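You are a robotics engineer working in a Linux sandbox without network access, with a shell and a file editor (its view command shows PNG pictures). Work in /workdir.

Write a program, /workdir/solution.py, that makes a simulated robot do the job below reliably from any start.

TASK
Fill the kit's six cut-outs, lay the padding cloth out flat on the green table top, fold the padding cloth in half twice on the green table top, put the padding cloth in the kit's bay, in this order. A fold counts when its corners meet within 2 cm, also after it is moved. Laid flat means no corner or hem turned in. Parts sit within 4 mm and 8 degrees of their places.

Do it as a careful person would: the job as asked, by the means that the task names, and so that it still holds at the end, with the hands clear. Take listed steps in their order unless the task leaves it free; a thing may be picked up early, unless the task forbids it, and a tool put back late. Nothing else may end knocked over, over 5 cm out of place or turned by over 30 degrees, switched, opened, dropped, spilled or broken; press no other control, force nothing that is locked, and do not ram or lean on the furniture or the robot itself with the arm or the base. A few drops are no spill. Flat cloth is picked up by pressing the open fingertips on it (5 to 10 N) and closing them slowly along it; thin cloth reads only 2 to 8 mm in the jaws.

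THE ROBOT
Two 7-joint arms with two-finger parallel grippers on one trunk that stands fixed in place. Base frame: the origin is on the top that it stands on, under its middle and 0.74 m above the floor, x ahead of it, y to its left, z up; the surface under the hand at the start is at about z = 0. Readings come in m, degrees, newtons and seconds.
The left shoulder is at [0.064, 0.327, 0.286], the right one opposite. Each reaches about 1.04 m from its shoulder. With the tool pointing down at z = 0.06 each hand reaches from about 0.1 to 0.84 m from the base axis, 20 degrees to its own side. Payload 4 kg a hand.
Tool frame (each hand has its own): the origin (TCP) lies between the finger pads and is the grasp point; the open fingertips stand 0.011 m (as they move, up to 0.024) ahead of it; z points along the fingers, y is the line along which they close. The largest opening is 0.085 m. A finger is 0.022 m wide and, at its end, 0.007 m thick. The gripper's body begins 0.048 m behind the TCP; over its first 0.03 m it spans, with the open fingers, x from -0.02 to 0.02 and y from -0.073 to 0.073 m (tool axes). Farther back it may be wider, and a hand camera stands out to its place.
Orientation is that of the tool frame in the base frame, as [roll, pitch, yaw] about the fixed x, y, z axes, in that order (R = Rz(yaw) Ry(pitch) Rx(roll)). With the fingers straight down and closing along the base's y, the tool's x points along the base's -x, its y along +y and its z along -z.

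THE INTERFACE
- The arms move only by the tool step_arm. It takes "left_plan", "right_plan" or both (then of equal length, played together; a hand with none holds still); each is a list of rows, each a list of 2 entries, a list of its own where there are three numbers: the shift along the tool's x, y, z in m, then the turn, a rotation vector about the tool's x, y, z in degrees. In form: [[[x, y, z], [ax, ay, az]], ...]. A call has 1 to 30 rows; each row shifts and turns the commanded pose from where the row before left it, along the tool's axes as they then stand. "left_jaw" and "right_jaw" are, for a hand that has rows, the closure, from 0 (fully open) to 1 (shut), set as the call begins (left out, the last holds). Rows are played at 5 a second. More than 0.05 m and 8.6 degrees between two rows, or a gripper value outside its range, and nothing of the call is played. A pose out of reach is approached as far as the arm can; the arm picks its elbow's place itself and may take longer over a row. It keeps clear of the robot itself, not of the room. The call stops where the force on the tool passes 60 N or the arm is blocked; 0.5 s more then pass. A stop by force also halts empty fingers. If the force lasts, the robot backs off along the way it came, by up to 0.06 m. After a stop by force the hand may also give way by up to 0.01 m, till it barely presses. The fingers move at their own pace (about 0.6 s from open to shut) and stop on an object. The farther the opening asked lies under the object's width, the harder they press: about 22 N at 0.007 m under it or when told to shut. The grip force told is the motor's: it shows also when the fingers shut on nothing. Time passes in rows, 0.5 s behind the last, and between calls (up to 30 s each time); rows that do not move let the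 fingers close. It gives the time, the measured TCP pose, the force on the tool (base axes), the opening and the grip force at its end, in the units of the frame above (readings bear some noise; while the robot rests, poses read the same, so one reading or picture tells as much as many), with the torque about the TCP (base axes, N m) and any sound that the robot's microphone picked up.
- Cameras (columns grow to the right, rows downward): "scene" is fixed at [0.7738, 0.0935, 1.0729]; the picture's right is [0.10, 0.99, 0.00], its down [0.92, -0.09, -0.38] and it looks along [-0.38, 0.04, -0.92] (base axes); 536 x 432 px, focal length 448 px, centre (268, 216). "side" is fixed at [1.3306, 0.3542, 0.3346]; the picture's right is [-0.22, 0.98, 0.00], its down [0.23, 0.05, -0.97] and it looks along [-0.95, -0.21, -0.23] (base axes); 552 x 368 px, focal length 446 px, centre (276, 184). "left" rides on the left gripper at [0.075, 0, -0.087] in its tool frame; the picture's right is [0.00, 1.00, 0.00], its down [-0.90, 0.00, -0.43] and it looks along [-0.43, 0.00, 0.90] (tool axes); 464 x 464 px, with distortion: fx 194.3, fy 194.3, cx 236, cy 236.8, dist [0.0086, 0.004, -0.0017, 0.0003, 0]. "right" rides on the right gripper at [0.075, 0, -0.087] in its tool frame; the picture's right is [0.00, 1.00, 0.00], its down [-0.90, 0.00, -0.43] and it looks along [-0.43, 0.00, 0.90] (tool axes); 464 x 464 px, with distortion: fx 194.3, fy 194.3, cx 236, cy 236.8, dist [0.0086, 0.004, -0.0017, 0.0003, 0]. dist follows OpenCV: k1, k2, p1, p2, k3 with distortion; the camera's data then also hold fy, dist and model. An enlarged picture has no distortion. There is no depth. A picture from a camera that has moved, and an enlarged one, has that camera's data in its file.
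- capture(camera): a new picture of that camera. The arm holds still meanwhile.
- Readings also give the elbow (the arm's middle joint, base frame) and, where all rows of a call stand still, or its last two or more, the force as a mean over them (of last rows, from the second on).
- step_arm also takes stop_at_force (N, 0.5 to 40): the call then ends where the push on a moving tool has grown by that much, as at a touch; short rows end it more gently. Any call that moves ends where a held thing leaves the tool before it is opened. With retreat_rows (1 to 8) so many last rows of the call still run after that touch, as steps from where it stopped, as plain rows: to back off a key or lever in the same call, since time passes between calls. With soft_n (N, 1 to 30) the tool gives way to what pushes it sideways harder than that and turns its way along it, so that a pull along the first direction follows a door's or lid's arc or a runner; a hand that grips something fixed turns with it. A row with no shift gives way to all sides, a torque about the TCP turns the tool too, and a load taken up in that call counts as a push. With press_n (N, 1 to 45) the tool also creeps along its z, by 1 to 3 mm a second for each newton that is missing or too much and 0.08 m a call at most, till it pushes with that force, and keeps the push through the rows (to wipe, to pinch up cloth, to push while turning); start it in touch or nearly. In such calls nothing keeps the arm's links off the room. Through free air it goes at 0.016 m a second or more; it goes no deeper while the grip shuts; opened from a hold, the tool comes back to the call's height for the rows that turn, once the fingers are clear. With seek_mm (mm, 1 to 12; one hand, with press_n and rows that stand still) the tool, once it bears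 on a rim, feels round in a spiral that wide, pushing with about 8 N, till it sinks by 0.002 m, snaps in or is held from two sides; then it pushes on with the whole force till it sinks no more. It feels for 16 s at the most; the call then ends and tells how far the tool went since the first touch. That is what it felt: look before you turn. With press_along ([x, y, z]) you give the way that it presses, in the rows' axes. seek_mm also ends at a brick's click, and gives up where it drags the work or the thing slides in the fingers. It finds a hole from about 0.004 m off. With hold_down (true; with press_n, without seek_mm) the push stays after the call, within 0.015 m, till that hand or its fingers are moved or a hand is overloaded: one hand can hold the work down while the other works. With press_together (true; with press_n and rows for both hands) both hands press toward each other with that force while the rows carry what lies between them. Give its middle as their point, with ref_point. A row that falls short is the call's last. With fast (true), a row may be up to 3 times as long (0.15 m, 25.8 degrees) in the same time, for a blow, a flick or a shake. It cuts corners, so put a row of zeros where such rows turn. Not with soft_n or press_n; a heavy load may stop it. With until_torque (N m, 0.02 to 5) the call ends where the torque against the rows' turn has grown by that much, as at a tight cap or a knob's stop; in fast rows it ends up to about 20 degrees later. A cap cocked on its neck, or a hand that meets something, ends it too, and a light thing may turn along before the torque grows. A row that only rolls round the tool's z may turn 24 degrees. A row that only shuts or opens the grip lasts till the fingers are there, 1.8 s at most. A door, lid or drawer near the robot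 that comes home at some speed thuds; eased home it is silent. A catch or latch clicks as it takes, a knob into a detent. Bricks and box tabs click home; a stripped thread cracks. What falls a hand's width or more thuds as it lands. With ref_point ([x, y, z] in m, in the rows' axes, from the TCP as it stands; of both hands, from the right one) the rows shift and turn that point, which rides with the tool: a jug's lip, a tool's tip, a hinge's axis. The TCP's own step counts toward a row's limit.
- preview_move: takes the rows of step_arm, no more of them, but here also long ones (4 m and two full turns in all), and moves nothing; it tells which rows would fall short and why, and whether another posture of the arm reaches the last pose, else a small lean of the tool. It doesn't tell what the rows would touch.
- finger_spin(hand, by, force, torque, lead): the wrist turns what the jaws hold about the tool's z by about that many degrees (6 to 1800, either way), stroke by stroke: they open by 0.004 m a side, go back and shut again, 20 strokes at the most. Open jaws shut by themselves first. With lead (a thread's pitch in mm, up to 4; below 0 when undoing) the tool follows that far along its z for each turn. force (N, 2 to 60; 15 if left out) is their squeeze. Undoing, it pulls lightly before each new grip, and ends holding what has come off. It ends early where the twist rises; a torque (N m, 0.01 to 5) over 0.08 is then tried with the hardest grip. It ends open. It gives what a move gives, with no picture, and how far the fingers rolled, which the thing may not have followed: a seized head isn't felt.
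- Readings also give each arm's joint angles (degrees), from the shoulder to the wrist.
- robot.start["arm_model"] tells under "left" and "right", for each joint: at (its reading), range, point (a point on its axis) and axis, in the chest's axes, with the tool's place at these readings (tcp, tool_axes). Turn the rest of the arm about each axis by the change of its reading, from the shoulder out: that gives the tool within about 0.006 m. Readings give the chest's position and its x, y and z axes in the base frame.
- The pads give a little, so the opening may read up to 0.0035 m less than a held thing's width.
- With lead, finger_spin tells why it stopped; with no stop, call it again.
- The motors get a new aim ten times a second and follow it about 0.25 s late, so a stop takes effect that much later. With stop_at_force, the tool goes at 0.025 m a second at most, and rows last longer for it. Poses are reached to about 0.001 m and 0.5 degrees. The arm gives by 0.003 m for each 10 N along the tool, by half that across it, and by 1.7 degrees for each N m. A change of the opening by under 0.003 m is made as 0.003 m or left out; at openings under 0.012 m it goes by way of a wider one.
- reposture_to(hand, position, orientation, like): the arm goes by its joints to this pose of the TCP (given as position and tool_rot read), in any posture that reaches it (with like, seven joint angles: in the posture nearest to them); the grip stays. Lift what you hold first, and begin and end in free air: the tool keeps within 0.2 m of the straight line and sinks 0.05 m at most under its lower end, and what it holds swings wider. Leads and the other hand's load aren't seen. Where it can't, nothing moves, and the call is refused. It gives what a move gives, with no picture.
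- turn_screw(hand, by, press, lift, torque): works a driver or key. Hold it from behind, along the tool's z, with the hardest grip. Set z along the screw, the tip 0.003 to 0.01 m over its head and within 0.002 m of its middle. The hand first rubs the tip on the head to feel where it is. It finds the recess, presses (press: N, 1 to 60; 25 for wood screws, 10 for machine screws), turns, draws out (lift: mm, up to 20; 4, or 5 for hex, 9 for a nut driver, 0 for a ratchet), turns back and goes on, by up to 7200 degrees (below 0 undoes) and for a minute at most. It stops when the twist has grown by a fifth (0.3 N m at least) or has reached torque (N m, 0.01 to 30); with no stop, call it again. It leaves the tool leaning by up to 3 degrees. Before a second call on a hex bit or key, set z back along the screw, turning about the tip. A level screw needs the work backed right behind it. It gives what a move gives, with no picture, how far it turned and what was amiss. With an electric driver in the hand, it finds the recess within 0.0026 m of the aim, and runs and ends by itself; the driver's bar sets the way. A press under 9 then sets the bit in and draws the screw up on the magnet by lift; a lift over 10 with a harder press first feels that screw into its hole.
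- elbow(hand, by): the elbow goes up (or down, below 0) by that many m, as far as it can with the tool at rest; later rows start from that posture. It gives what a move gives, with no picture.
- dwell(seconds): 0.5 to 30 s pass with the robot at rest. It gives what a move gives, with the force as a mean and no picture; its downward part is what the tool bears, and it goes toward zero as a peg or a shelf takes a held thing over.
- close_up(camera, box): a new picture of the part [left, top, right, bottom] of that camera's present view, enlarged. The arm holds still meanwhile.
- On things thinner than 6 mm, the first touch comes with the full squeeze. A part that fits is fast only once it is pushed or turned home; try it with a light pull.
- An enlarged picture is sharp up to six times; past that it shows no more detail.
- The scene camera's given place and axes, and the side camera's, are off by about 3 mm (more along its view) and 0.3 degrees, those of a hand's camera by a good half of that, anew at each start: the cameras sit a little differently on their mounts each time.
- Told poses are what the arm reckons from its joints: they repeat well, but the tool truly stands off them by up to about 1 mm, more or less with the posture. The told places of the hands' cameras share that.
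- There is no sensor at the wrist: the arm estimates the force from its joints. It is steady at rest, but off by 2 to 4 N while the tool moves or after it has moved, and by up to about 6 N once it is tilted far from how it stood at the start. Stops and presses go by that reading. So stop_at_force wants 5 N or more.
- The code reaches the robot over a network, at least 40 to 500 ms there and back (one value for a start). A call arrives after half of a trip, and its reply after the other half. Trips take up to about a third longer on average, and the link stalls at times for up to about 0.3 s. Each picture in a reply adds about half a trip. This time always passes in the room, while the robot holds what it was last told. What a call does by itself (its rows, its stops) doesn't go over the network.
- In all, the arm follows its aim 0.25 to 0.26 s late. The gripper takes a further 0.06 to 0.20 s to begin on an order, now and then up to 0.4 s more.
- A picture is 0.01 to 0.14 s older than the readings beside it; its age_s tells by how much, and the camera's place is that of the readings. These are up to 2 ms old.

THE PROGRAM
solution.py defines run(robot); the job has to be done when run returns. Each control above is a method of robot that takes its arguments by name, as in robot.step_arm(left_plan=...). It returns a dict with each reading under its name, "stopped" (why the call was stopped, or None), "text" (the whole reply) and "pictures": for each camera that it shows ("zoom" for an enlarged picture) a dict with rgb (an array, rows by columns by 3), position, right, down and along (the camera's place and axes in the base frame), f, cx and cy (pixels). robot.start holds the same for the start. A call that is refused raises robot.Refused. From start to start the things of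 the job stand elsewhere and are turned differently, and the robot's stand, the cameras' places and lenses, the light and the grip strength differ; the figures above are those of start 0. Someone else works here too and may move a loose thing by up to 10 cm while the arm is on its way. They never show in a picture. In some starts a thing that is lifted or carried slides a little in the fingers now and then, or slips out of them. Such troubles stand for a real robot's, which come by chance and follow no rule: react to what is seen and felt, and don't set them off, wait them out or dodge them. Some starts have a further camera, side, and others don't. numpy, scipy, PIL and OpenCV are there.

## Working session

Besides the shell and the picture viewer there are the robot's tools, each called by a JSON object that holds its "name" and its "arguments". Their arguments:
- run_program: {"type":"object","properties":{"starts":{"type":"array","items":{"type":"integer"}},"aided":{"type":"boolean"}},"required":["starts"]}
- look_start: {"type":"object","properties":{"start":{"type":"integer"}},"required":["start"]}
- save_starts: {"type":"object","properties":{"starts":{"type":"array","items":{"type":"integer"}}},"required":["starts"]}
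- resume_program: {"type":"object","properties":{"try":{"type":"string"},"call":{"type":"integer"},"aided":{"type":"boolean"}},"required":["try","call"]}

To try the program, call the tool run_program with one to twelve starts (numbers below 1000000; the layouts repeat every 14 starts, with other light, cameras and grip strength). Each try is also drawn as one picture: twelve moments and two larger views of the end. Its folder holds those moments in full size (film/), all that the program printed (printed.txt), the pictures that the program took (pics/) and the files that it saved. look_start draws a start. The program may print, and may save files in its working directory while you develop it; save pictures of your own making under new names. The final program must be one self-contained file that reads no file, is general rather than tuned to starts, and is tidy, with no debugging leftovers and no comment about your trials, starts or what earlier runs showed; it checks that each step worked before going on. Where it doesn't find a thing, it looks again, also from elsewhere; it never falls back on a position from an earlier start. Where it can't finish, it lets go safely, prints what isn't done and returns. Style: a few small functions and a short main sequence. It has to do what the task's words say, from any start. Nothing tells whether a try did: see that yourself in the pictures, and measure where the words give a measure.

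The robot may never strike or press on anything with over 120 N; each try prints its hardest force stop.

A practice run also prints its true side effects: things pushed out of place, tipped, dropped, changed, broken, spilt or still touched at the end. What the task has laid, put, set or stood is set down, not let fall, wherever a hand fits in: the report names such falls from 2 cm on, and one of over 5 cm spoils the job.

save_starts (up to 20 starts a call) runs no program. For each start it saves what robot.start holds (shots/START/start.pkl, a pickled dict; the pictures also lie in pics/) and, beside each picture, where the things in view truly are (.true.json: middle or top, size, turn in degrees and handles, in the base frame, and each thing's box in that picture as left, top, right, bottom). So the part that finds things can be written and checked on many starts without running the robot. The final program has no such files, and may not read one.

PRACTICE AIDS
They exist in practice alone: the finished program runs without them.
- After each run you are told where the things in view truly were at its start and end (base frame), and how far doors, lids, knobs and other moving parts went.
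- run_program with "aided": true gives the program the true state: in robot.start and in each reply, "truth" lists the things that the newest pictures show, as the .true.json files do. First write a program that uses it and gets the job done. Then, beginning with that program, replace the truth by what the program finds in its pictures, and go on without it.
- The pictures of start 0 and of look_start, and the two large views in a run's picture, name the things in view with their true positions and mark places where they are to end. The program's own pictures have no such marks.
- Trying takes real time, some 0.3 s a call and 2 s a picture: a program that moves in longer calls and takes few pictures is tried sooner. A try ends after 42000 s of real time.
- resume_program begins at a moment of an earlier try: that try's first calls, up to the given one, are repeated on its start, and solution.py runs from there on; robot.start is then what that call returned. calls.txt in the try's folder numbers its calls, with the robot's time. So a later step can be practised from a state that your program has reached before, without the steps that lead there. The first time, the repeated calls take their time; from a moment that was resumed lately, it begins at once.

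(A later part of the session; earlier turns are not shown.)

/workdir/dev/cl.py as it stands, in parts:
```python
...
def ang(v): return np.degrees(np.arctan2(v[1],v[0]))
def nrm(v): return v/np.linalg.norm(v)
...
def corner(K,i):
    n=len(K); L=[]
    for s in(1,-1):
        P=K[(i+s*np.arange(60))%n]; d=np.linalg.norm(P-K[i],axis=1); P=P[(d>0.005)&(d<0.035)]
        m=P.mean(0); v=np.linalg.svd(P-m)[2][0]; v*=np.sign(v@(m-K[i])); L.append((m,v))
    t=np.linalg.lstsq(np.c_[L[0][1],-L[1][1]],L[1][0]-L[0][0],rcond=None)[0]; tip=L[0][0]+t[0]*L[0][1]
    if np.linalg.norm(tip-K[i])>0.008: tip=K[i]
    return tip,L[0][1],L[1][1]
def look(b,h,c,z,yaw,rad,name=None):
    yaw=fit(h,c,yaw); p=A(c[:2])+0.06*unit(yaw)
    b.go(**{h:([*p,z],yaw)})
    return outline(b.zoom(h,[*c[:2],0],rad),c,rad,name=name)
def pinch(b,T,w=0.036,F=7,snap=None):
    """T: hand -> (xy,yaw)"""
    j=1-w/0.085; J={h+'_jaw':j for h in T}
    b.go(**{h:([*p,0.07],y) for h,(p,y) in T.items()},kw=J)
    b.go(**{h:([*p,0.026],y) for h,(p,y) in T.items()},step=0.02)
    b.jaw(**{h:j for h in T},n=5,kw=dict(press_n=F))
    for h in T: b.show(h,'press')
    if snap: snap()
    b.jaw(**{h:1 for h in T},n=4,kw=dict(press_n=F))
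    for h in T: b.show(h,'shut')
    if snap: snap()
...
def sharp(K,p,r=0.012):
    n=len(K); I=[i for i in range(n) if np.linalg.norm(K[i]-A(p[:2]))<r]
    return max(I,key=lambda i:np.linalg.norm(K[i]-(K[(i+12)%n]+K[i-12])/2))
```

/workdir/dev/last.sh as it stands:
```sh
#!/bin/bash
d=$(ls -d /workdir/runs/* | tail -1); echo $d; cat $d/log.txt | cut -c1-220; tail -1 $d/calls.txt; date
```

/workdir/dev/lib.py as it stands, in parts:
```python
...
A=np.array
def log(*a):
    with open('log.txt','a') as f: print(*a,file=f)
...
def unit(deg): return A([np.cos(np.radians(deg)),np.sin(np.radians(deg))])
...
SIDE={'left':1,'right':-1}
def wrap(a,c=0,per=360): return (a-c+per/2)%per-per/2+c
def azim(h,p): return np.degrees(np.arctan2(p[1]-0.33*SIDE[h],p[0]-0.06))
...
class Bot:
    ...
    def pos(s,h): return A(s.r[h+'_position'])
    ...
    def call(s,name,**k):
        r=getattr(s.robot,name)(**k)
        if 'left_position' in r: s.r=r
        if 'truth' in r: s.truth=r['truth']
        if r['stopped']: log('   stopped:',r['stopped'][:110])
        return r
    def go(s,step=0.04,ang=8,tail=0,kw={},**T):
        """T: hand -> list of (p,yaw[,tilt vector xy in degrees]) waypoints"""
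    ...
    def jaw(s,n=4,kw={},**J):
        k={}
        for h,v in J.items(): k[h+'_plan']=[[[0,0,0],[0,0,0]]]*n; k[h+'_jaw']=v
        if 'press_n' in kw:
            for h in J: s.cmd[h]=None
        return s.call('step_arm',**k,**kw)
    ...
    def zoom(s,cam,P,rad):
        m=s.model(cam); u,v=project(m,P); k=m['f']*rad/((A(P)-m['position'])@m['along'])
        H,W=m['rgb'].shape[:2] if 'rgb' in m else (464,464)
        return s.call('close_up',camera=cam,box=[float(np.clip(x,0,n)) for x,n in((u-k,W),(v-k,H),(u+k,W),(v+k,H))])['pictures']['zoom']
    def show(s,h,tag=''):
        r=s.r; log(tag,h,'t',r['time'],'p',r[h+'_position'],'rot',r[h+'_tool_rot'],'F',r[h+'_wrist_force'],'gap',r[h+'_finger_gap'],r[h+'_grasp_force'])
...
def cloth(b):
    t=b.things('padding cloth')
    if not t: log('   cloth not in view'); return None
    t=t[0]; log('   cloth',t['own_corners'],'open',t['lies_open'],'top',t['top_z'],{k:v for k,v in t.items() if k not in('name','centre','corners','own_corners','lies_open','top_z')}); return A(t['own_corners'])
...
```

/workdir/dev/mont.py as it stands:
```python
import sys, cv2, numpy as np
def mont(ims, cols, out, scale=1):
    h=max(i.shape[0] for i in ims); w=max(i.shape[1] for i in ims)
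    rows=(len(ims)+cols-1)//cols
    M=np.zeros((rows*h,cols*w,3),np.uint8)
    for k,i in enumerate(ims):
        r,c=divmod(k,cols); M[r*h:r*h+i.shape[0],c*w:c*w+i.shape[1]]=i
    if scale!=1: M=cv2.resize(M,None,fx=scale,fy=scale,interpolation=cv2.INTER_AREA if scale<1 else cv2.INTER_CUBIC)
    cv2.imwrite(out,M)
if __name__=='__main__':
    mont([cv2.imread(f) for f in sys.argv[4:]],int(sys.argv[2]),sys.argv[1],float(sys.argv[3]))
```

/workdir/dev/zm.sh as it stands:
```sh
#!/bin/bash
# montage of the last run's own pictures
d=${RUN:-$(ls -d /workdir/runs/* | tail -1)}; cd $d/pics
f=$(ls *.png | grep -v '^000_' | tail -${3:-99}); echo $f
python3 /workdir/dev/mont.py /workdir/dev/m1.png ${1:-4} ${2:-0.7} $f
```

{"name": "resume_program", "arguments": {"try": "019_start0", "call": 127, "aided": true}}

```text
start 0: the program ran to its end; ended at 329 s after 17 calls; force stops 0; side effects: lk cloth is still touched; picture: runs/020_start0/film.png
truly, at the start (base frame, m): lashing coil middle [0.396, -0.081, 0.013], turned -134.0 degrees; small cam buckle middle [0.424, 0.202, 0.01], turned -72.0 degrees; edge guard middle [0.487, 0.149, 0.018], turned -156.0 degrees; lashing coil middle [0.497, -0.009, 0.013], turned 40.0 degrees; small cam buckle middle [0.368, 0.095, 0.01], turned 47.0 degrees; edge guard middle [0.283, 0.094, 0.018], turned -145.0 degrees; padding cloth middle [0.198, -0.143, 0.019], its own corners [[0.172, -0.244, 0.007], [0.242, -0.173, 0.002], [0.282, -0.114, 0.001], [0.143, -0.093, 0.002]], 21% lying open; green table top top [0.276, 0.163, 0.0], turned 45.0 degrees; kit's bay top [0.54, 0.365, 0.004], turned 45.0 degrees; leaflet middle [0.362, 0.521, 0.133], turned 42.0 degrees; kit tray middle [0.594, 0.311, 0.012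], turned 45.0 degrees
truly, at the end (base frame, m): lashing coil middle [0.598, 0.214, 0.029], turned -129.0 degrees; small cam buckle middle [0.649, 0.265, 0.026], turned 45.0 degrees; edge guard middle [0.697, 0.313, 0.034], turned 45.0 degrees; lashing coil middle [0.646, 0.165, 0.029], turned 40.0 degrees; small cam buckle middle [0.699, 0.216, 0.03], turned 45.0 degrees; edge guard middle [0.745, 0.266, 0.034], turned 45.0 degrees; padding cloth middle [0.319, 0.032, 0.239], its own corners [[0.278, -0.117, 0.365], [0.331, -0.022, 0.122], [0.282, 0.15, 0.069], [0.271, 0.158, 0.373]], 15% lying open; green table top top [0.276, 0.163, 0.0], turned 45.0 degrees; kit's bay top [0.54, 0.365, 0.004], turned 45.0 degrees
```

```bash
cd /workdir && bash dev/last.sh; bash dev/zm.sh 4 0.8
```

```text
/workdir/runs/020_start0
[ 0.38859937 -0.00696884] -48.61933548401969 45.1709214143063
press left t 299.8 p [0.4208, -0.009, 0.0234] rot [179.8, -0.2, -1.9] F [-0.7, 0.5, 7.6] gap 0.0468 0.4
shut left t 306.3 p [0.4217, -0.0094, 0.0259] rot [179.6, 0.0, -1.9] F [-0.9, 0.7, 7.6] gap 0.0023 8.6
again left t 313.9 p [0.4218, -0.0096, 0.0264] rot [179.6, 0.0, -1.9] F [-0.2, 0.6, 0.5] gap 0.0023 8.5
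 left t 316.6 p [0.4191, -0.0074, 0.1959] rot [-179.9, -0.2, -1.8] F [-0.5, 0.4, -1.0] gap 0.0023 8.8
   cloth [[0.278, -0.09, 0.364], [0.344, -0.043, 0.082], [0.259, 0.15, 0.071], [0.271, 0.131, 0.37]] open 0.14 top 0.37 {}
 left t 319.9 p [0.2989, 0.1294, 0.3759] rot [-179.1, 0.8, -1.9] F [-0.5, -0.1, 0.2] gap 0.0023 8.8
 right t 319.9 p [0.3003, -0.0806, 0.3799] rot [-179.8, -0.1, 23.9] F [2.0, -1.3, -1.4] gap 0.0023 22.1
   cloth [[0.278, -0.1, 0.364], [0.331, -0.031, 0.087], [0.278, 0.165, 0.068], [0.271, 0.141, 0.371]] open 0.12 top 0.371 {}
 left t 323.2 p [0.2995, 0.1391, 0.3765] rot [-178.6, 1.8, -1.9] F [0.0, 0.4, 0.7] gap 0.0023 8.6
 right t 323.2 p [0.3, -0.0905, 0.3802] rot [-179.8, -0.1, 23.8] F [0.9, 1.2, -1.2] gap 0.0023 22.1
   cloth [[0.278, -0.11, 0.364], [0.324, -0.023, 0.1], [0.279, 0.162, 0.067], [0.271, 0.151, 0.371]] open 0.13 top 0.371 {}
 left t 325.3 p [0.2985, 0.1496, 0.3763] rot [-178.1, 2.2, -1.9] F [-0.5, -0.8, -0.1] gap 0.0023 8.6
 right t 325.3 p [0.2998, -0.1003, 0.3797] rot [-179.8, -0.1, 23.8] F [1.9, 2.3, -1.1] gap 0.0023 21.8
   cloth [[0.278, -0.117, 0.365], [0.33, -0.019, 0.122], [0.283, 0.151, 0.069], [0.271, 0.158, 0.373]] open 0.15 top 0.373 {}
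 left t 327.4 p [0.299, 0.1575, 0.3769] rot [-177.4, 4.2, -2.1] F [0.8, -7.0, 0.0] gap 0.0029 8.2
 right t 327.4 p [0.3004, -0.1078, 0.3807] rot [-179.4, -0.3, 24.0] F [1.5, 6.4, -1.0] gap 0.0023 22.0
130.9262101650238 327.4
144 329.0 s close_up
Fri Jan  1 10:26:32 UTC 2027
172_zoom.png 180_zoom.png 183_side.png 184_zoom.png 189_zoom.png 190_scene.png 191_zoom.png
```

View /workdir/dev/m1.png

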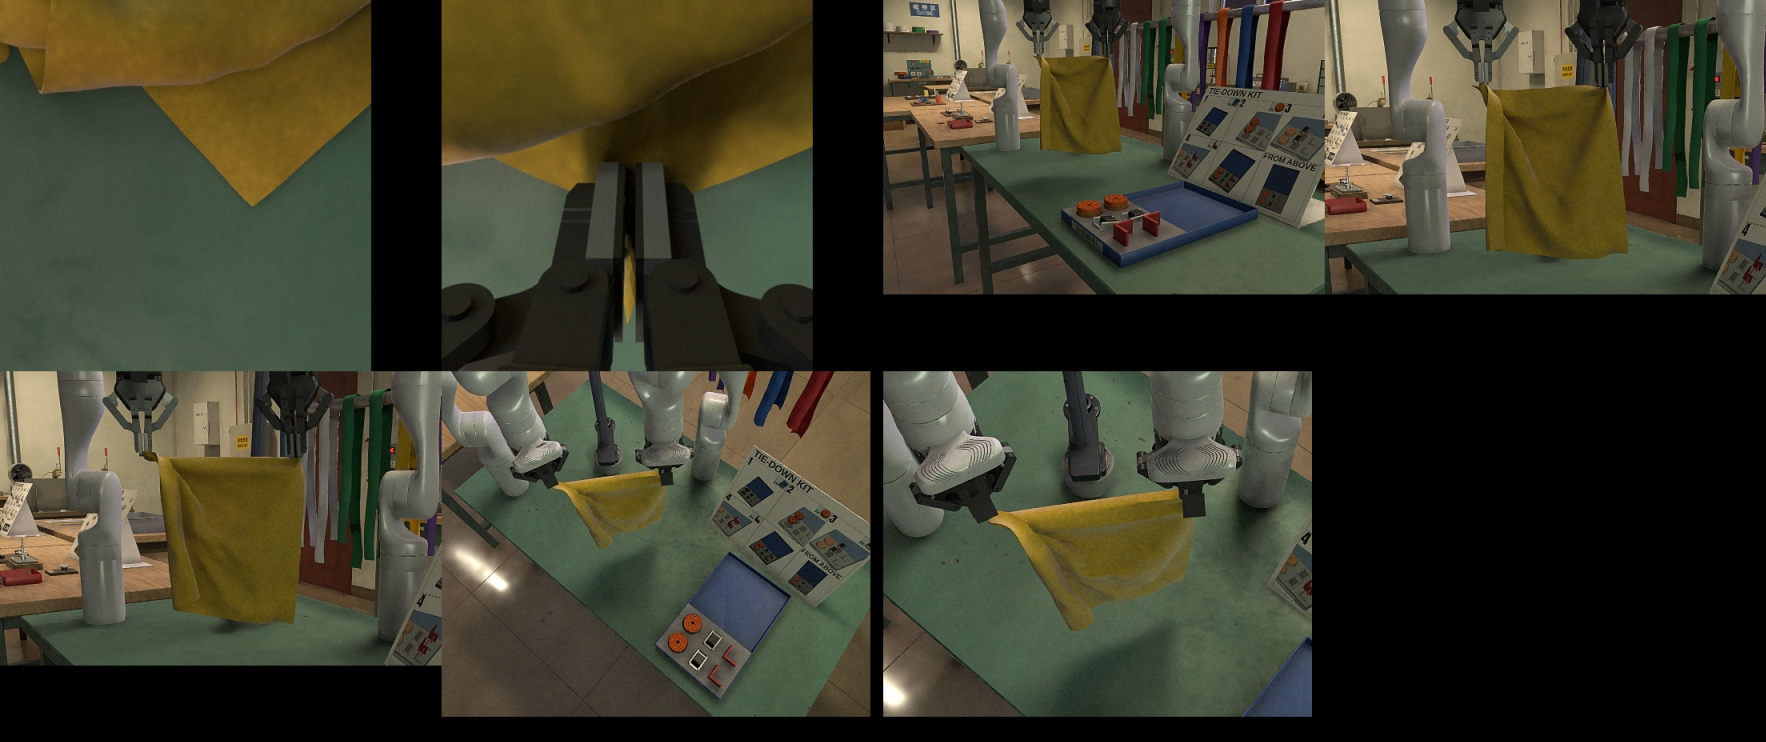

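```bash
cd /workdir && python3 - <<'EOF'
s=open('dev/cl.py').read()
s=s.replace("""    for h in T:
        if b.r[h+'_grasp_force']<15 and b.r[h+'_finger_gap']>0.0004:
            b.jaw(**{h:0.9},n=1); b.jaw(**{h:1},n=1); b.show(h,'again')
""","")
open('dev/cl.py','w').write(s)
EOF
cat > solution.py <<'EOF'
import sys; sys.path.insert(0,'/workdir/dev')
from cl import *
def run(robot):
    b=Bot(robot); t=time.time()
    def both(x,z,w=0.122,y=0.05,**k): b.go(left=([x,y+w,z],None),right=([x,y-w,z],None),**k)
    both(0.3,0.38,y=0.025)
    both(0.17,0.35,step=0.03,tail=2); cloth(b)
    both(0.22,0.30,step=0.02)
    both(0.47,0.07,step=0.025); cloth(b)
    both(0.49,0.03,step=0.02); cloth(b)
    b.zoom('scene',[0.34,0.05,0.0],0.25)
    b.jaw(left=0.45,right=0.45)
    both(0.49,0.12)
    b.go(left=([0.45,0.45,0.4],None),right=([0.4,-0.35,0.4],None)); cloth(b)
    b.zoom('scene',[0.34,0.05,0.0],0.25)
    log(time.time()-t,b.r['time'])
EOF
```

```text
(no output)
```

{"name": "resume_program", "arguments": {"try": "020_start0", "call": 144, "aided": true}}

```text
start 0: the program ran to its end; ended at 348 s after 11 calls; force stops 0; side effects: none; picture: runs/021_start0/film.png
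truly, at the start (base frame, m): lashing coil middle [0.396, -0.081, 0.013], turned -134.0 degrees; small cam buckle middle [0.424, 0.202, 0.01], turned -72.0 degrees; edge guard middle [0.487, 0.149, 0.018], turned -156.0 degrees; lashing coil middle [0.497, -0.009, 0.013], turned 40.0 degrees; small cam buckle middle [0.368, 0.095, 0.01], turned 47.0 degrees; edge guard middle [0.283, 0.094, 0.018], turned -145.0 degrees; padding cloth middle [0.198, -0.143, 0.019], its own corners [[0.172, -0.244, 0.007], [0.242, -0.173, 0.002], [0.282, -0.114, 0.001], [0.143, -0.093, 0.002]], 21% lying open; green table top top [0.276, 0.163, 0.0], turned 45.0 degrees; kit's bay top [0.54, 0.365, 0.004], turned 45.0 degrees; leaflet middle [0.362, 0.521, 0.133], turned 42.0 degrees; kit tray middle [0.594, 0.311, 0.012], turned 45.0 degrees
truly, at the end (base frame, m): lashing coil middle [0.598, 0.214, 0.029], turned -129.0 degrees; small cam buckle middle [0.649, 0.265, 0.026], turned 45.0 degrees; edge guard middle [0.697, 0.313, 0.034], turned 45.0 degrees; lashing coil middle [0.646, 0.165, 0.029], turned 40.0 degrees; small cam buckle middle [0.699, 0.216, 0.03], turned 45.0 degrees; edge guard middle [0.745, 0.266, 0.034], turned 45.0 degrees; padding cloth middle [0.398, 0.06, 0.008], its own corners [[0.461, -0.076, 0.014], [0.312, 0.026, 0.021], [0.22, 0.178, 0.001], [0.525, 0.196, 0.017]], 64% lying open; green table top top [0.276, 0.163, 0.0], turned 45.0 degrees; kit's bay top [0.54, 0.365, 0.004], turned 45.0 degrees; leaflet middle [0.362, 0.521, 0.133], turned 42.0 degrees
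```

```bash
cd /workdir && bash dev/last.sh; bash dev/zm.sh 4 1 2
```

```text
/workdir/runs/021_start0
   cloth [[0.147, -0.085, 0.336], [0.199, 0.017, 0.082], [0.13, 0.188, 0.045], [0.142, 0.171, 0.348]] open 0.15 top 0.348 {}
   short right 0.007 [ 0.47  -0.072  0.07 ] [10.9, 45.2, -33.7, 96.4, 32.0, 49.1, -34.8] 
   cloth [[0.448, -0.089, 0.053], [0.306, 0.025, 0.023], [0.209, 0.175, 0.001], [0.443, 0.177, 0.064]] open 0.59 top 0.064 {}
   short right 0.007 [ 0.49  -0.072  0.03 ] [11.7, 50.2, -31.1, 94.2, 34.2, 46.0, -34.5] 
   cloth [[0.468, -0.088, 0.015], [0.313, 0.026, 0.021], [0.22, 0.178, 0.001], [0.462, 0.178, 0.024]] open 0.62 top 0.03 {}
   short right 0.006 [ 0.49  -0.072  0.12 ] [8.6, 42.6, -36.9, 90.1, 29.2, 57.6, -30.6] 
   cloth [[0.461, -0.076, 0.014], [0.312, 0.026, 0.021], [0.22, 0.178, 0.001], [0.525, 0.196, 0.017]] open 0.64 top 0.03 {}
53.783976316452026 347.7
155 348.1 s close_up
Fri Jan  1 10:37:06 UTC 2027
200_zoom.png 204_zoom.png
```

View /workdir/dev/m1.png

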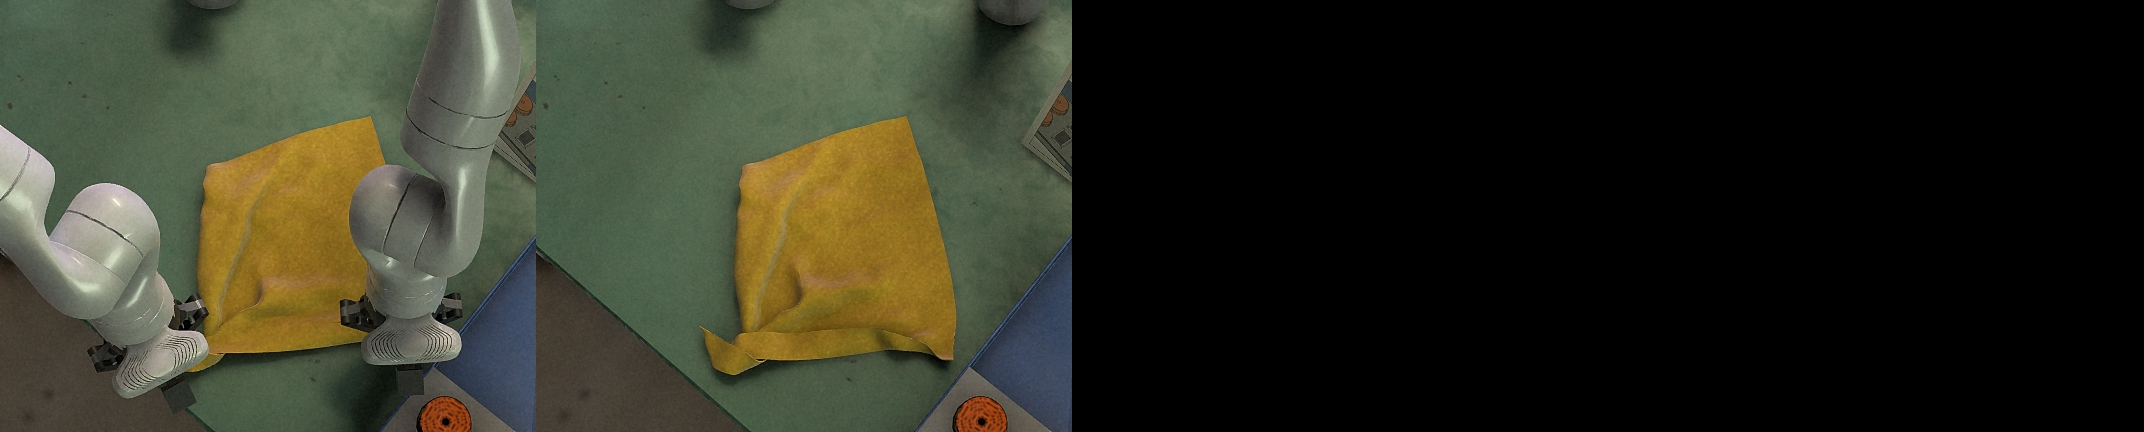

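```bash
cd /workdir && cat > solution.py <<'EOF'
import sys; sys.path.insert(0,'/workdir/dev')
from cl import *
def run(robot):
    b=Bot(robot); t=time.time()
    K=look(b,'left',[0.37,0.1],0.3,180,0.22,'k1.png'); C=cloth(b)
    T={}
    for h,c,o in(('left',C[3],C[2]),('right',C[2],C[3])):
        tip,d1,d2=corner(K,sharp(K,c,0.025)); log(tip,ang(d1),ang(d2))
        u=nrm(d1+d2); p=tip+0.034*u; T[h]=[p,ang(u)]
    turn=90-ang(T['left'][0]-T['right'][0]); log(turn)
    for h in T: T[h][1]=wrap(T[h][1],azim(h,T[h][0])+180-turn/2,180)
    log(T)
    b.go(left=([*T['left'][0],0.15],T['left'][1]))
    pinch(b,T,w=0.046)
    for h in T: b.zoom(h,[*T[h][0],0],0.05)
    m=(T['left'][0]+T['right'][0])/2; a0=90-turn
    def both(c,z,a=90,w=0.12,**k): b.go(**{h:([*(A(c)+SIDE[h]*w*unit(a)),z],T[h][1]+a-a0) for h in T},**k)
    both(m+[0,-0.04],0.15,a0,step=0.03)
    both([0.38,0.08],0.28,a0+turn/2,step=0.03)
    both([0.42,0.05],0.37,step=0.03); b.show('left'); b.show('right'); cloth(b)
    b.zoom('side',[0.42,0.05,0.22],0.25)
    both([0.47,0.05],0.34,step=0.03,tail=2); cloth(b)
    both([0.43,0.05],0.30,step=0.02)
    both([0.22,0.05],0.08,step=0.025); cloth(b)
    both([0.19,0.05],0.032,step=0.02); cloth(b)
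    b.zoom('scene',[0.34,0.05,0.0],0.25)
    b.jaw(left=0.45,right=0.45)
    both([0.19,0.05],0.12)
    b.go(left=([0.42,0.35,0.45],None),right=([0.4,-0.35,0.4],None)); cloth(b)
    b.zoom('scene',[0.34,0.05,0.0],0.25)
    log(time.time()-t,b.r['time'])
EOF
```

```text
(no output)
```

{"name": "resume_program", "arguments": {"try": "021_start0", "call": 155, "aided": true}}

```text
start 0: the program ran to its end; ended at 397 s after 24 calls; force stops 0; side effects: none; picture: runs/022_start0/film.png
truly, at the start (base frame, m): lashing coil middle [0.396, -0.081, 0.013], turned -134.0 degrees; small cam buckle middle [0.424, 0.202, 0.01], turned -72.0 degrees; edge guard middle [0.487, 0.149, 0.018], turned -156.0 degrees; lashing coil middle [0.497, -0.009, 0.013], turned 40.0 degrees; small cam buckle middle [0.368, 0.095, 0.01], turned 47.0 degrees; edge guard middle [0.283, 0.094, 0.018], turned -145.0 degrees; padding cloth middle [0.198, -0.143, 0.019], its own corners [[0.172, -0.244, 0.007], [0.242, -0.173, 0.002], [0.282, -0.114, 0.001], [0.143, -0.093, 0.002]], 21% lying open; green table top top [0.276, 0.163, 0.0], turned 45.0 degrees; kit's bay top [0.54, 0.365, 0.004], turned 45.0 degrees; leaflet middle [0.362, 0.521, 0.133], turned 42.0 degrees; kit tray middle [0.594, 0.311, 0.012], turned 45.0 degrees
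truly, at the end (base frame, m): lashing coil middle [0.598, 0.214, 0.029], turned -129.0 degrees; small cam buckle middle [0.649, 0.265, 0.026], turned 45.0 degrees; edge guard middle [0.697, 0.313, 0.034], turned 45.0 degrees; lashing coil middle [0.646, 0.165, 0.029], turned 40.0 degrees; small cam buckle middle [0.699, 0.216, 0.03], turned 45.0 degrees; edge guard middle [0.745, 0.266, 0.034], turned 45.0 degrees; padding cloth middle [0.308, 0.055, 0.005], its own corners [[0.444, 0.215, 0.001], [0.397, -0.092, 0.001], [0.158, -0.097, 0.003], [0.173, 0.182, 0.031]], 79% lying open; green table top top [0.276, 0.163, 0.0], turned 45.0 degrees; kit's bay top [0.54, 0.365, 0.004], turned 45.0 degrees; leaflet middle [0.362, 0.521, 0.133], turned 42.0 degrees
```

```bash
cd /workdir && bash dev/last.sh; bash dev/zm.sh 4 0.8 7
```

```text
/workdir/runs/022_start0
   cloth [[0.461, -0.076, 0.014], [0.312, 0.026, 0.021], [0.22, 0.178, 0.001], [0.525, 0.196, 0.017]] open 0.64 top 0.03 {}
[0.53718029 0.19622049] 172.78815077274947 -127.12335210015796
[0.220135   0.17763788] -82.97070387153525 9.793014675033707
84.33008252426986
{'left': [array([0.50584439, 0.18302724]), np.float64(202.83239933629574)], 'right': [array([0.24743474, 0.15737155]), np.float64(143.41115540174923)]}
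press left t 364.4 p [0.5059, 0.183, 0.0233] rot [179.9, 0.2, 22.7] F [-0.8, 0.3, 7.8] gap 0.046 1.3
press right t 364.4 p [0.2485, 0.1589, 0.0232] rot [-179.7, 0.0, -36.5] F [1.1, -0.9, 7.0] gap 0.0468 0.3
shut left t 370.9 p [0.5055, 0.1828, 0.0258] rot [179.9, 0.0, 22.6] F [-3.1, 0.2, 8.1] gap 0.0036 5.0
shut right t 370.9 p [0.2492, 0.159, 0.0258] rot [-179.7, -0.1, -36.5] F [2.1, -0.4, 6.6] gap 0.0032 3.3
 left t 378.6 p [0.4207, 0.1693, 0.3671] rot [-179.7, -0.3, 107.5] F [1.5, 0.5, -0.2] gap 0.0029 4.3
 right t 378.6 p [0.4201, -0.0706, 0.3655] rot [179.9, 0.3, 47.7] F [2.1, 0.3, -1.6] gap 0.0029 2.9
   cloth [[0.464, 0.2, 0.085], [0.443, -0.105, 0.088], [0.391, -0.087, 0.346], [0.424, 0.158, 0.358]] open 0.17 top 0.36 {}
   cloth [[0.512, 0.194, 0.053], [0.453, -0.101, 0.06], [0.44, -0.086, 0.316], [0.474, 0.158, 0.327]] open 0.14 top 0.329 {}
   cloth [[0.466, 0.2, 0.001], [0.414, -0.102, 0.001], [0.188, -0.087, 0.057], [0.222, 0.158, 0.068]] open 0.72 top 0.07 {}
   cloth [[0.444, 0.215, 0.001], [0.397, -0.092, 0.001], [0.16, -0.092, 0.007], [0.192, 0.158, 0.019]] open 0.75 top 0.027 {}
   cloth [[0.444, 0.215, 0.001], [0.397, -0.092, 0.001], [0.158, -0.097, 0.003], [0.173, 0.182, 0.031]] open 0.79 top 0.031 {}
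123.86276149749756 396.1
179 396.5 s close_up
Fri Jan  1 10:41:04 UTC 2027
215_zoom.png 216_zoom.png 220_side.png 221_zoom.png 226_scene.png 227_zoom.png 231_zoom.png
```

View /workdir/dev/m1.png

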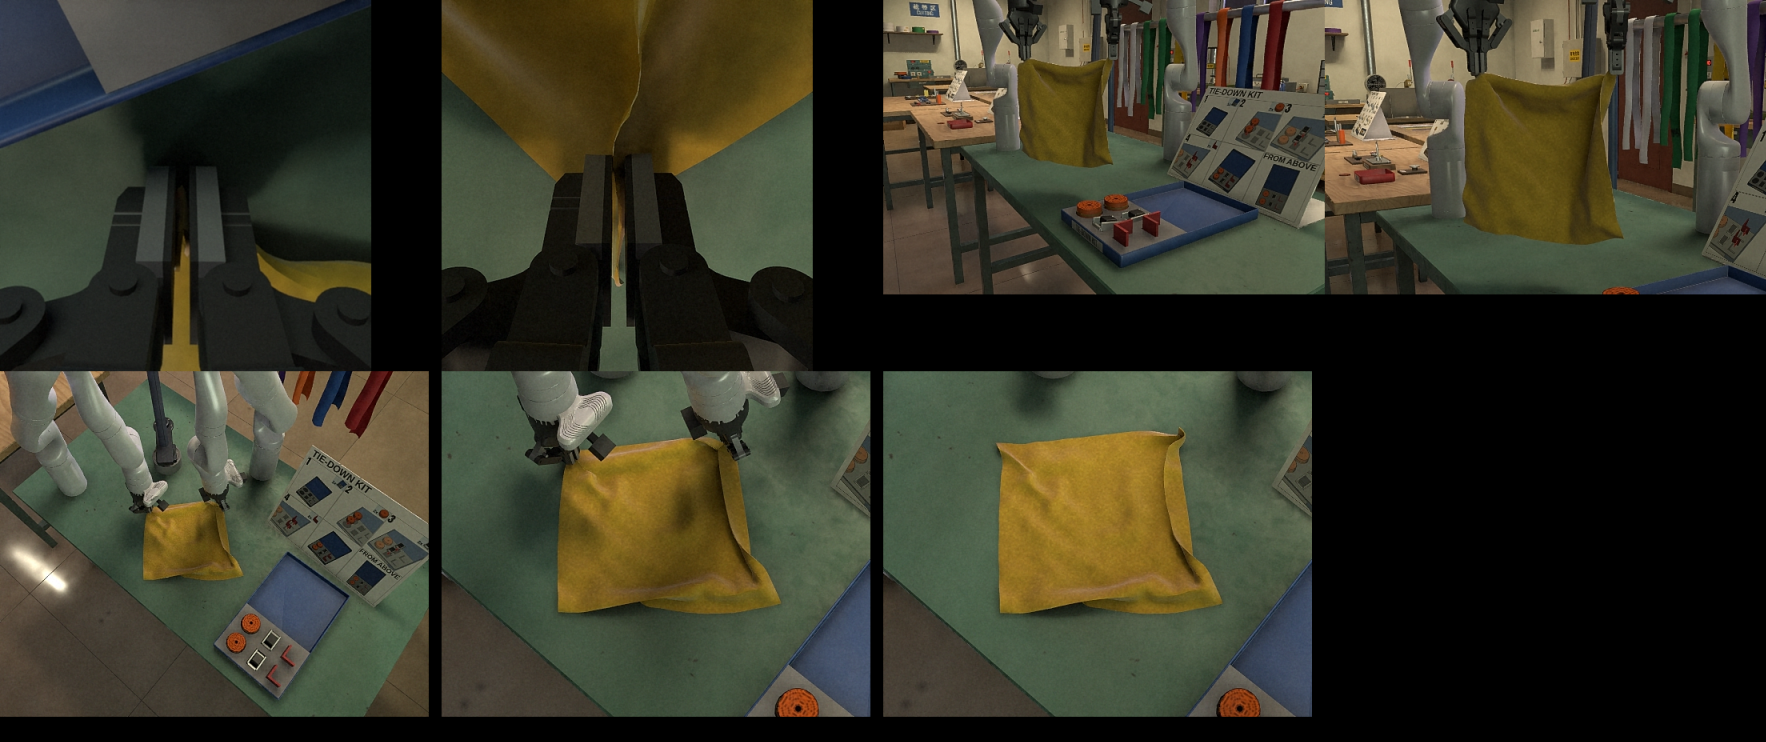

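```bash
cd /workdir && cat > solution.py <<'EOF'
import sys; sys.path.insert(0,'/workdir/dev')
from cl import *
def run(robot):
    b=Bot(robot); t=time.time()
    K=look(b,'left',[0.33,0.06],0.3,180,0.22,'k1.png'); C=cloth(b); log('area',cv2.contourArea(K.astype(np.float32))/0.09)
    T={}
    for h,c in(('left',C[0]),('right',C[1])):
        tip,d1,d2=corner(K,sharp(K,c,0.025)); log(tip,ang(d1),ang(d2))
        u=nrm(d1+d2); p=tip+0.032*u; T[h]=[p,ang(u)]
    turn=90-ang(T['left'][0]-T['right'][0]); log(turn)
    for h in T: T[h][1]=wrap(T[h][1],azim(h,T[h][0])+180-turn/2,180)
    log(T)
    b.go(left=([*T['left'][0],0.15],T['left'][1]))
    pinch(b,T,w=0.042)
    m=(T['left'][0]+T['right'][0])/2; a0=90-turn
    def both(c,z,a=90,w=0.125,**k): b.go(**{h:([*(A(c)+SIDE[h]*w*unit(a)),z],T[h][1]+a-a0) for h in T},**k)
    both(m+[-0.04,0],0.15,a0,step=0.03)
    both([0.3,0.05],0.38,step=0.03,tail=3); b.show('left'); b.show('right'); cloth(b)
    for w in(0.129,0.133,0.137,0.141):
        both([0.3,0.05],0.38,w=w,tail=3); f=(b.r['right_mean force'][1]-b.r['left_mean force'][1])/2; log(w,f)
        if f>2.5: break
    cloth(b)
    b.zoom('side',[0.3,0.05,0.22],0.25)
    w-=0.002
    both([0.15,0.05],0.35,w=w,step=0.03,tail=2); cloth(b)
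    both([0.2,0.05],0.30,w=w,step=0.02)
    both([0.44,0.05],0.07,w=w,step=0.025); cloth(b)
    both([0.47,0.05],0.028,w=w,step=0.02); cloth(b)
    b.jaw(left=0.45,right=0.45)
    both([0.47,0.05],0.12,w=w)
    b.go(left=([0.42,0.35,0.45],None),right=([0.4,-0.35,0.4],None)); cloth(b)
    b.zoom('scene',[0.34,0.05,0.0],0.22)
    log(time.time()-t,b.r['time'])
EOF
```

```text
(no output)
```

{"name": "resume_program", "arguments": {"try": "022_start0", "call": 179, "aided": true}}

```text
start 0: the program ran to its end; ended at 449 s after 24 calls; force stops 0; side effects: none; picture: runs/023_start0/film.png
truly, at the start (base frame, m): lashing coil middle [0.396, -0.081, 0.013], turned -134.0 degrees; small cam buckle middle [0.424, 0.202, 0.01], turned -72.0 degrees; edge guard middle [0.487, 0.149, 0.018], turned -156.0 degrees; lashing coil middle [0.497, -0.009, 0.013], turned 40.0 degrees; small cam buckle middle [0.368, 0.095, 0.01], turned 47.0 degrees; edge guard middle [0.283, 0.094, 0.018], turned -145.0 degrees; padding cloth middle [0.198, -0.143, 0.019], its own corners [[0.172, -0.244, 0.007], [0.242, -0.173, 0.002], [0.282, -0.114, 0.001], [0.143, -0.093, 0.002]], 21% lying open; green table top top [0.276, 0.163, 0.0], turned 45.0 degrees; kit's bay top [0.54, 0.365, 0.004], turned 45.0 degrees; leaflet middle [0.362, 0.521, 0.133], turned 42.0 degrees; kit tray middle [0.594, 0.311, 0.012], turned 45.0 degrees
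truly, at the end (base frame, m): lashing coil middle [0.598, 0.214, 0.029], turned -129.0 degrees; small cam buckle middle [0.649, 0.265, 0.026], turned 45.0 degrees; edge guard middle [0.697, 0.313, 0.034], turned 45.0 degrees; lashing coil middle [0.646, 0.165, 0.029], turned 40.0 degrees; small cam buckle middle [0.699, 0.216, 0.03], turned 45.0 degrees; edge guard middle [0.745, 0.266, 0.034], turned 45.0 degrees; padding cloth middle [0.288, 0.162, 0.009], its own corners [[0.496, 0.209, 0.014], [0.254, 0.162, 0.001], [0.201, 0.175, 0.001], [0.231, 0.256, 0.02]], 37% lying open; green table top top [0.276, 0.163, 0.0], turned 45.0 degrees; kit's bay top [0.54, 0.365, 0.004], turned 45.0 degrees; leaflet middle [0.362, 0.521, 0.133], turned 42.0 degrees
```

```bash
cd /workdir && bash dev/last.sh; bash dev/zm.sh 4 1 3
```

```text
/workdir/runs/023_start0
   cloth [[0.444, 0.215, 0.001], [0.397, -0.092, 0.001], [0.158, -0.097, 0.003], [0.173, 0.182, 0.031]] open 0.79 top 0.031 {}
area 0.8836111133587674
[0.44291402 0.21302535] -168.4692215925075 -80.3958435361962
[ 0.42739363 -0.10136544] 79.89844338532221 177.18286288580606
3.7779525019989535
{'left': [array([0.42482008, 0.18663199]), np.float64(235.56746743564815)], 'right': [array([ 0.4074554 , -0.07633612]), np.float64(128.54065313556413)]}
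press left t 411.0 p [0.4261, 0.188, 0.024] rot [179.7, 0.0, 55.4] F [-1.5, -1.1, 6.0] gap 0.042 0.6
press right t 411.0 p [0.4071, -0.0753, 0.0244] rot [-179.6, 0.2, -51.2] F [0.9, -0.1, 5.9] gap 0.042 0.1
shut left t 417.5 p [0.4264, 0.1863, 0.0259] rot [179.7, 0.1, 55.3] F [0.8, -1.8, 5.9] gap 0.0048 2.4
shut right t 417.5 p [0.4085, -0.0733, 0.0267] rot [-179.4, 0.2, -51.2] F [2.2, 3.8, 7.5] gap 0.0064 3.4
   stopped: stopped in row 4 (right hand): the held thing left the tool; the commanded pose is now the measured one
 left t 422.7 p [0.3, 0.1751, 0.3805] rot [-173.9, -0.3, 59.3] F [1.2, 0.7, 0.3] gap 0.0029 22.0
 right t 422.7 p [0.3004, -0.0754, 0.3797] rot [-179.8, 0.1, -48.0] F [1.1, -0.1, -1.2] gap 0.0 15.3
   cloth [[0.314, 0.204, 0.36], [0.335, 0.133, 0.118], [0.277, 0.128, 0.001], [0.25, 0.219, 0.135]] open 0.1 top 0.376 {}
0.129 0.165
0.133 0.48
0.137 0.775
0.141 0.785
   cloth [[0.314, 0.22, 0.359], [0.33, 0.154, 0.116], [0.287, 0.153, 0.001], [0.254, 0.235, 0.135]] open 0.1 top 0.375 {}
   cloth [[0.163, 0.224, 0.338], [0.175, 0.15, 0.077], [0.197, 0.171, 0.001], [0.108, 0.243, 0.1]] open 0.1 top 0.345 {}
   cloth [[0.456, 0.217, 0.049], [0.237, 0.161, 0.001], [0.198, 0.171, 0.001], [0.214, 0.255, 0.02]] open 0.34 top 0.064 {}
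   cloth [[0.487, 0.217, 0.007], [0.255, 0.162, 0.001], [0.201, 0.175, 0.001], [0.231, 0.256, 0.02]] open 0.36 top 0.029 {}
   cloth [[0.496, 0.209, 0.014], [0.254, 0.162, 0.001], [0.201, 0.175, 0.001], [0.231, 0.256, 0.02]] open 0.37 top 0.029 {}
120.00489020347595 447.8
203 448.8 s close_up
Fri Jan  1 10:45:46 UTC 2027
250_zoom.png 259_scene.png 260_zoom.png
```

View /workdir/dev/m1.png

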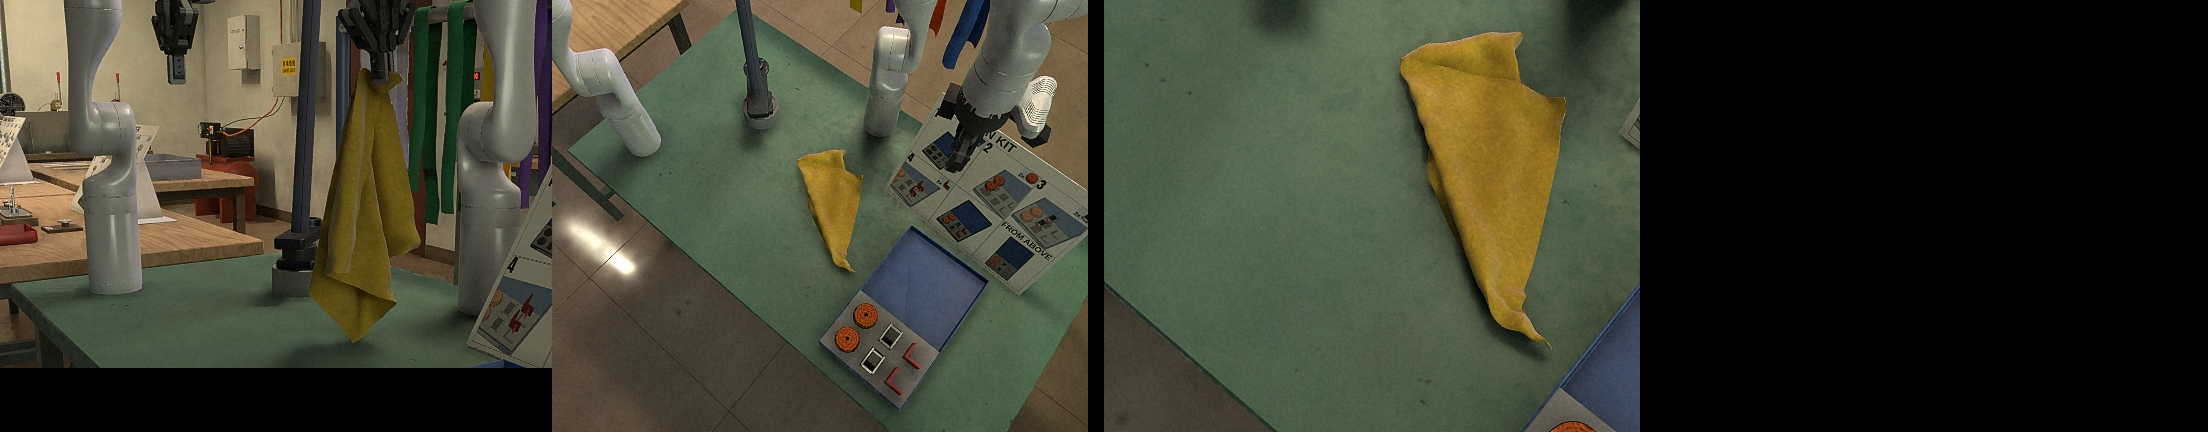

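```bash
cd /workdir && cat > solution.py <<'EOF'
import sys; sys.path.insert(0,'/workdir/dev')
from cl import *
def run(robot):
    b=Bot(robot); t=time.time(); h='left'
    def st(): return '%.1f:%.1f/%.1f/%.0f'%(b.r['time']-t0,b.r[h+'_finger_gap']*1000,b.r[h+'_grasp_force'],b.r[h+'_wrist_force'][2])
    w=0.042; j=1-w/0.085
    b.go(left=([0.35,0.05,0.1],180),kw=dict(left_jaw=j))
    t0=b.r['time']; b.jaw(left=1,n=1); log('air',st()); b.jaw(left=j,n=1)
    for p,F,mode in(((0.35,0.0),7,'A'),((0.25,0.08),4,'A'),((0.33,0.11),7,'S'),((0.23,0.0),7,'L')):
        b.go(left=([*p,0.06],180)); b.go(left=([*p,0.026],180),step=0.02)
        b.jaw(left=j,n=5,kw=dict(press_n=F)); t0=b.r['time']; L=[st(),b.pos(h)[2]]
        if mode=='A':
            b.call('step_arm',left_plan=[[[0,0,-0.0005],[0,0,0]]],left_jaw=1); L.append(st())
            for i in range(7): b.call('dwell',seconds=0.5); L.append(st())
        if mode=='S':
            for g in(0.03,0.018,0.007,0): b.jaw(left=1-g/0.085,n=1); L.append(st())
        if mode=='L':
            b.jaw(left=1-0.012/0.085,n=1,kw=dict(press_n=F)); L.append(st())
            b.call('step_arm',left_plan=[[[0,0,-0.001],[0,0,0]]]*2,left_jaw=1); L.append(st())
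            for i in range(2): b.call('dwell',seconds=0.5); L.append(st())
        b.cmd[h]=None
        b.go(left=([*p,0.036],180)); L.append('lift '+st())
        b.zoom(h,[*p,0.01],0.04)
        b.go(left=([*p,0.025],180)); b.jaw(left=j-0.1,n=1); b.go(left=([*p,0.06],180),kw=dict(left_jaw=j))
        log(mode,F,*L)
    log(time.time()-t,b.r['time'])
EOF
```

```text
(no output)
```

{"name": "resume_program", "arguments": {"try": "022_start0", "call": 179, "aided": true}}

```text
start 0: the program ran to its end; ended at 495 s after 59 calls; force stops 0; side effects: none; picture: runs/024_start0/film.png
truly, at the start (base frame, m): lashing coil middle [0.396, -0.081, 0.013], turned -134.0 degrees; small cam buckle middle [0.424, 0.202, 0.01], turned -72.0 degrees; edge guard middle [0.487, 0.149, 0.018], turned -156.0 degrees; lashing coil middle [0.497, -0.009, 0.013], turned 40.0 degrees; small cam buckle middle [0.368, 0.095, 0.01], turned 47.0 degrees; edge guard middle [0.283, 0.094, 0.018], turned -145.0 degrees; padding cloth middle [0.198, -0.143, 0.019], its own corners [[0.172, -0.244, 0.007], [0.242, -0.173, 0.002], [0.282, -0.114, 0.001], [0.143, -0.093, 0.002]], 21% lying open; green table top top [0.276, 0.163, 0.0], turned 45.0 degrees; kit's bay top [0.54, 0.365, 0.004], turned 45.0 degrees; leaflet middle [0.362, 0.521, 0.133], turned 42.0 degrees; kit tray middle [0.594, 0.311, 0.012], turned 45.0 degrees
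truly, at the end (base frame, m): lashing coil middle [0.598, 0.214, 0.029], turned -129.0 degrees; small cam buckle middle [0.649, 0.265, 0.026], turned 45.0 degrees; edge guard middle [0.697, 0.313, 0.034], turned 45.0 degrees; lashing coil middle [0.646, 0.165, 0.029], turned 40.0 degrees; small cam buckle middle [0.699, 0.216, 0.03], turned 45.0 degrees; edge guard middle [0.745, 0.266, 0.034], turned 45.0 degrees; padding cloth middle [0.309, 0.053, 0.005], its own corners [[0.43, 0.209, 0.001], [0.394, -0.087, 0.001], [0.156, -0.095, 0.001], [0.179, 0.174, 0.033]], 78% lying open; green table top top [0.276, 0.163, 0.0], turned 45.0 degrees; kit's bay top [0.54, 0.365, 0.004], turned 45.0 degrees
```

```bash
cd /workdir && bash dev/last.sh; bash dev/zm.sh 4 0.7 4
```

```text
/workdir/runs/024_start0
air 1.5:0.0/17.4/1
A 7 0.0:42.4/0.1/6 0.0238 5.9:6.4/4.2/8 7.3:6.4/4.1/8 8.7:6.4/3.5/8 10.1:6.4/4.1/8 11.4:6.4/4.3/8 12.8:6.4/3.6/8 14.2:6.4/4.5/8 15.6:6.4/3.9/8 lift 17.2:2.0/21.5/0
A 4 0.0:42.8/0.1/4 0.0239 2.0:2.0/15.4/6 3.4:2.0/15.3/6 4.8:2.0/15.2/6 6.2:2.0/15.4/6 7.6:2.0/15.8/6 8.9:2.0/15.5/6 10.3:2.0/15.8/6 11.7:2.0/15.2/6 lift 12.8:2.0/15.4/0
S 7 0.0:42.8/0.5/7 0.0235 1.9:29.6/1.6/10 3.4:16.8/0.8/10 4.9:5.2/4.1/11 10.8:5.2/3.4/11 lift 12.3:2.0/21.5/1
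L 7 0.0:42.0/0.6/8 0.0238 2.1:11.2/0.3/7 3.9:2.3/5.9/3 5.3:2.3/5.9/3 6.6:2.3/5.7/3 lift 8.1:2.3/5.8/-0
251.2294590473175 494.8
238 494.8 s step_arm
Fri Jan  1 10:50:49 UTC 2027
252_zoom.png 269_zoom.png 282_zoom.png 295_zoom.png
```

View /workdir/dev/m1.png

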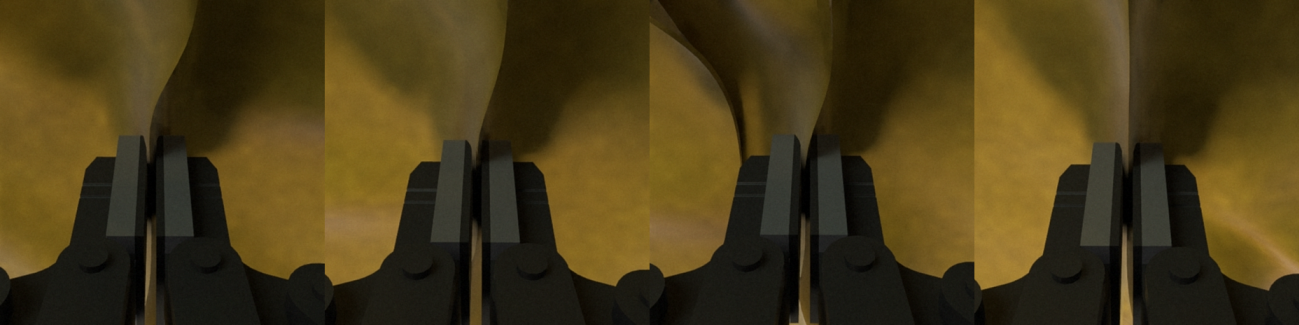

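```bash
cd /workdir && sed -n 156,180p runs/022_start0/calls.txt | tr '\n' ';'; python3 - <<'EOF'
s=open('dev/cl.py').read()
a=s.index('def pinch'); e=s.index('def hem')
s=s[:a]+'''def pinch(b,T,w=0.042,F=6,snap=None,z=0.026):
    """T: hand -> (xy,yaw)"""
    j=1-w/0.085; J={h+'_jaw':j for h in T}
    b.go(**{h:([*v[0],0.06],*v[1:]) for h,v in T.items()},kw=J)
    b.go(**{h:([*v[0],z],*v[1:]) for h,v in T.items()},step=0.02)
    b.jaw(**{h:j for h in T},n=5,kw=dict(press_n=F))
    b.jaw(**{h:1-0.005/0.085 for h in T},n=2,kw=dict(press_n=F))
    for h in T: b.show(h,'half')
    b.go(**{h:(b.pos(h)+[0,0,0.0005],*v[1:]) for h,v in T.items()})
    b.jaw(**{h:1 for h in T},n=1)
    for h in T: b.show(h,'shut')
'''+s[e:]
open('dev/cl.py','w').write(s)
EOF
cat > solution.py <<'EOF'
import sys; sys.path.insert(0,'/workdir/dev')
from cl import *
def run(robot):
    b=Bot(robot); t=time.time(); T=('left','right')
    def both(c,z,a=90,w=0.12,**k): b.go(**{h:([*(A(c)+SIDE[h]*w*unit(a)),z],None,(0,0)) for h in T},**k)
    c=[0.42,0.03]
    for w in(0.122,0.126,0.13,0.134,0.138):
        both(c,0.39,w=w,tail=3); f=(b.r['right_mean force'][1]-b.r['left_mean force'][1])/2; log(w,f)
        if f>2.: break
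    cloth(b); b.zoom('side',[*c,0.22],0.22)
    w-=0.002
    W=[(0.09,0),(-0.05,0),(0.09,0),(-0.05,0),(0.09,0),(0,0)]
    b.go(**{h:[([c[0]+dx,c[1]+SIDE[h]*w,0.39+dz],None,(0,0)) for dx,dz in W] for h in T},step=0.075,kw=dict(fast=True),tail=8)
    cloth(b); b.zoom('side',[*c,0.22],0.22)
    W=[(0,-0.06),(0,0.05),(0,-0.06),(0,0.05),(0,-0.06),(0,0)]
    b.go(**{h:[([c[0]+dx,c[1]+SIDE[h]*w,0.39+dz],None,(0,0)) for dx,dz in W] for h in T},step=0.14,kw=dict(fast=True),tail=8)
    cloth(b); b.zoom('side',[*c,0.22],0.22)
    log(time.time()-t,b.r['time'])
EOF
```

```text
156 351.2 s step_arm;157 351.6 s close_up;158 354.1 s step_arm;159 359.0 s step_arm;160 362.0 s step_arm;161 364.4 s step_arm;162 370.9 s step_arm;163 371.2 s close_up;164 371.9 s close_up;165 374.1 s step_arm;166 376.4 s step_arm;167 378.6 s step_arm;168 379.0 s capture;169 379.6 s close_up;170 381.5 s step_arm;171 383.0 s step_arm;172 386.5 s step_arm;173 388.0 s step_arm;174 388.4 s capture;175 389.0 s close_up;176 391.3 s step_arm;177 392.8 s step_arm;178 396.1 s step_arm;179 396.5 s close_up;
```

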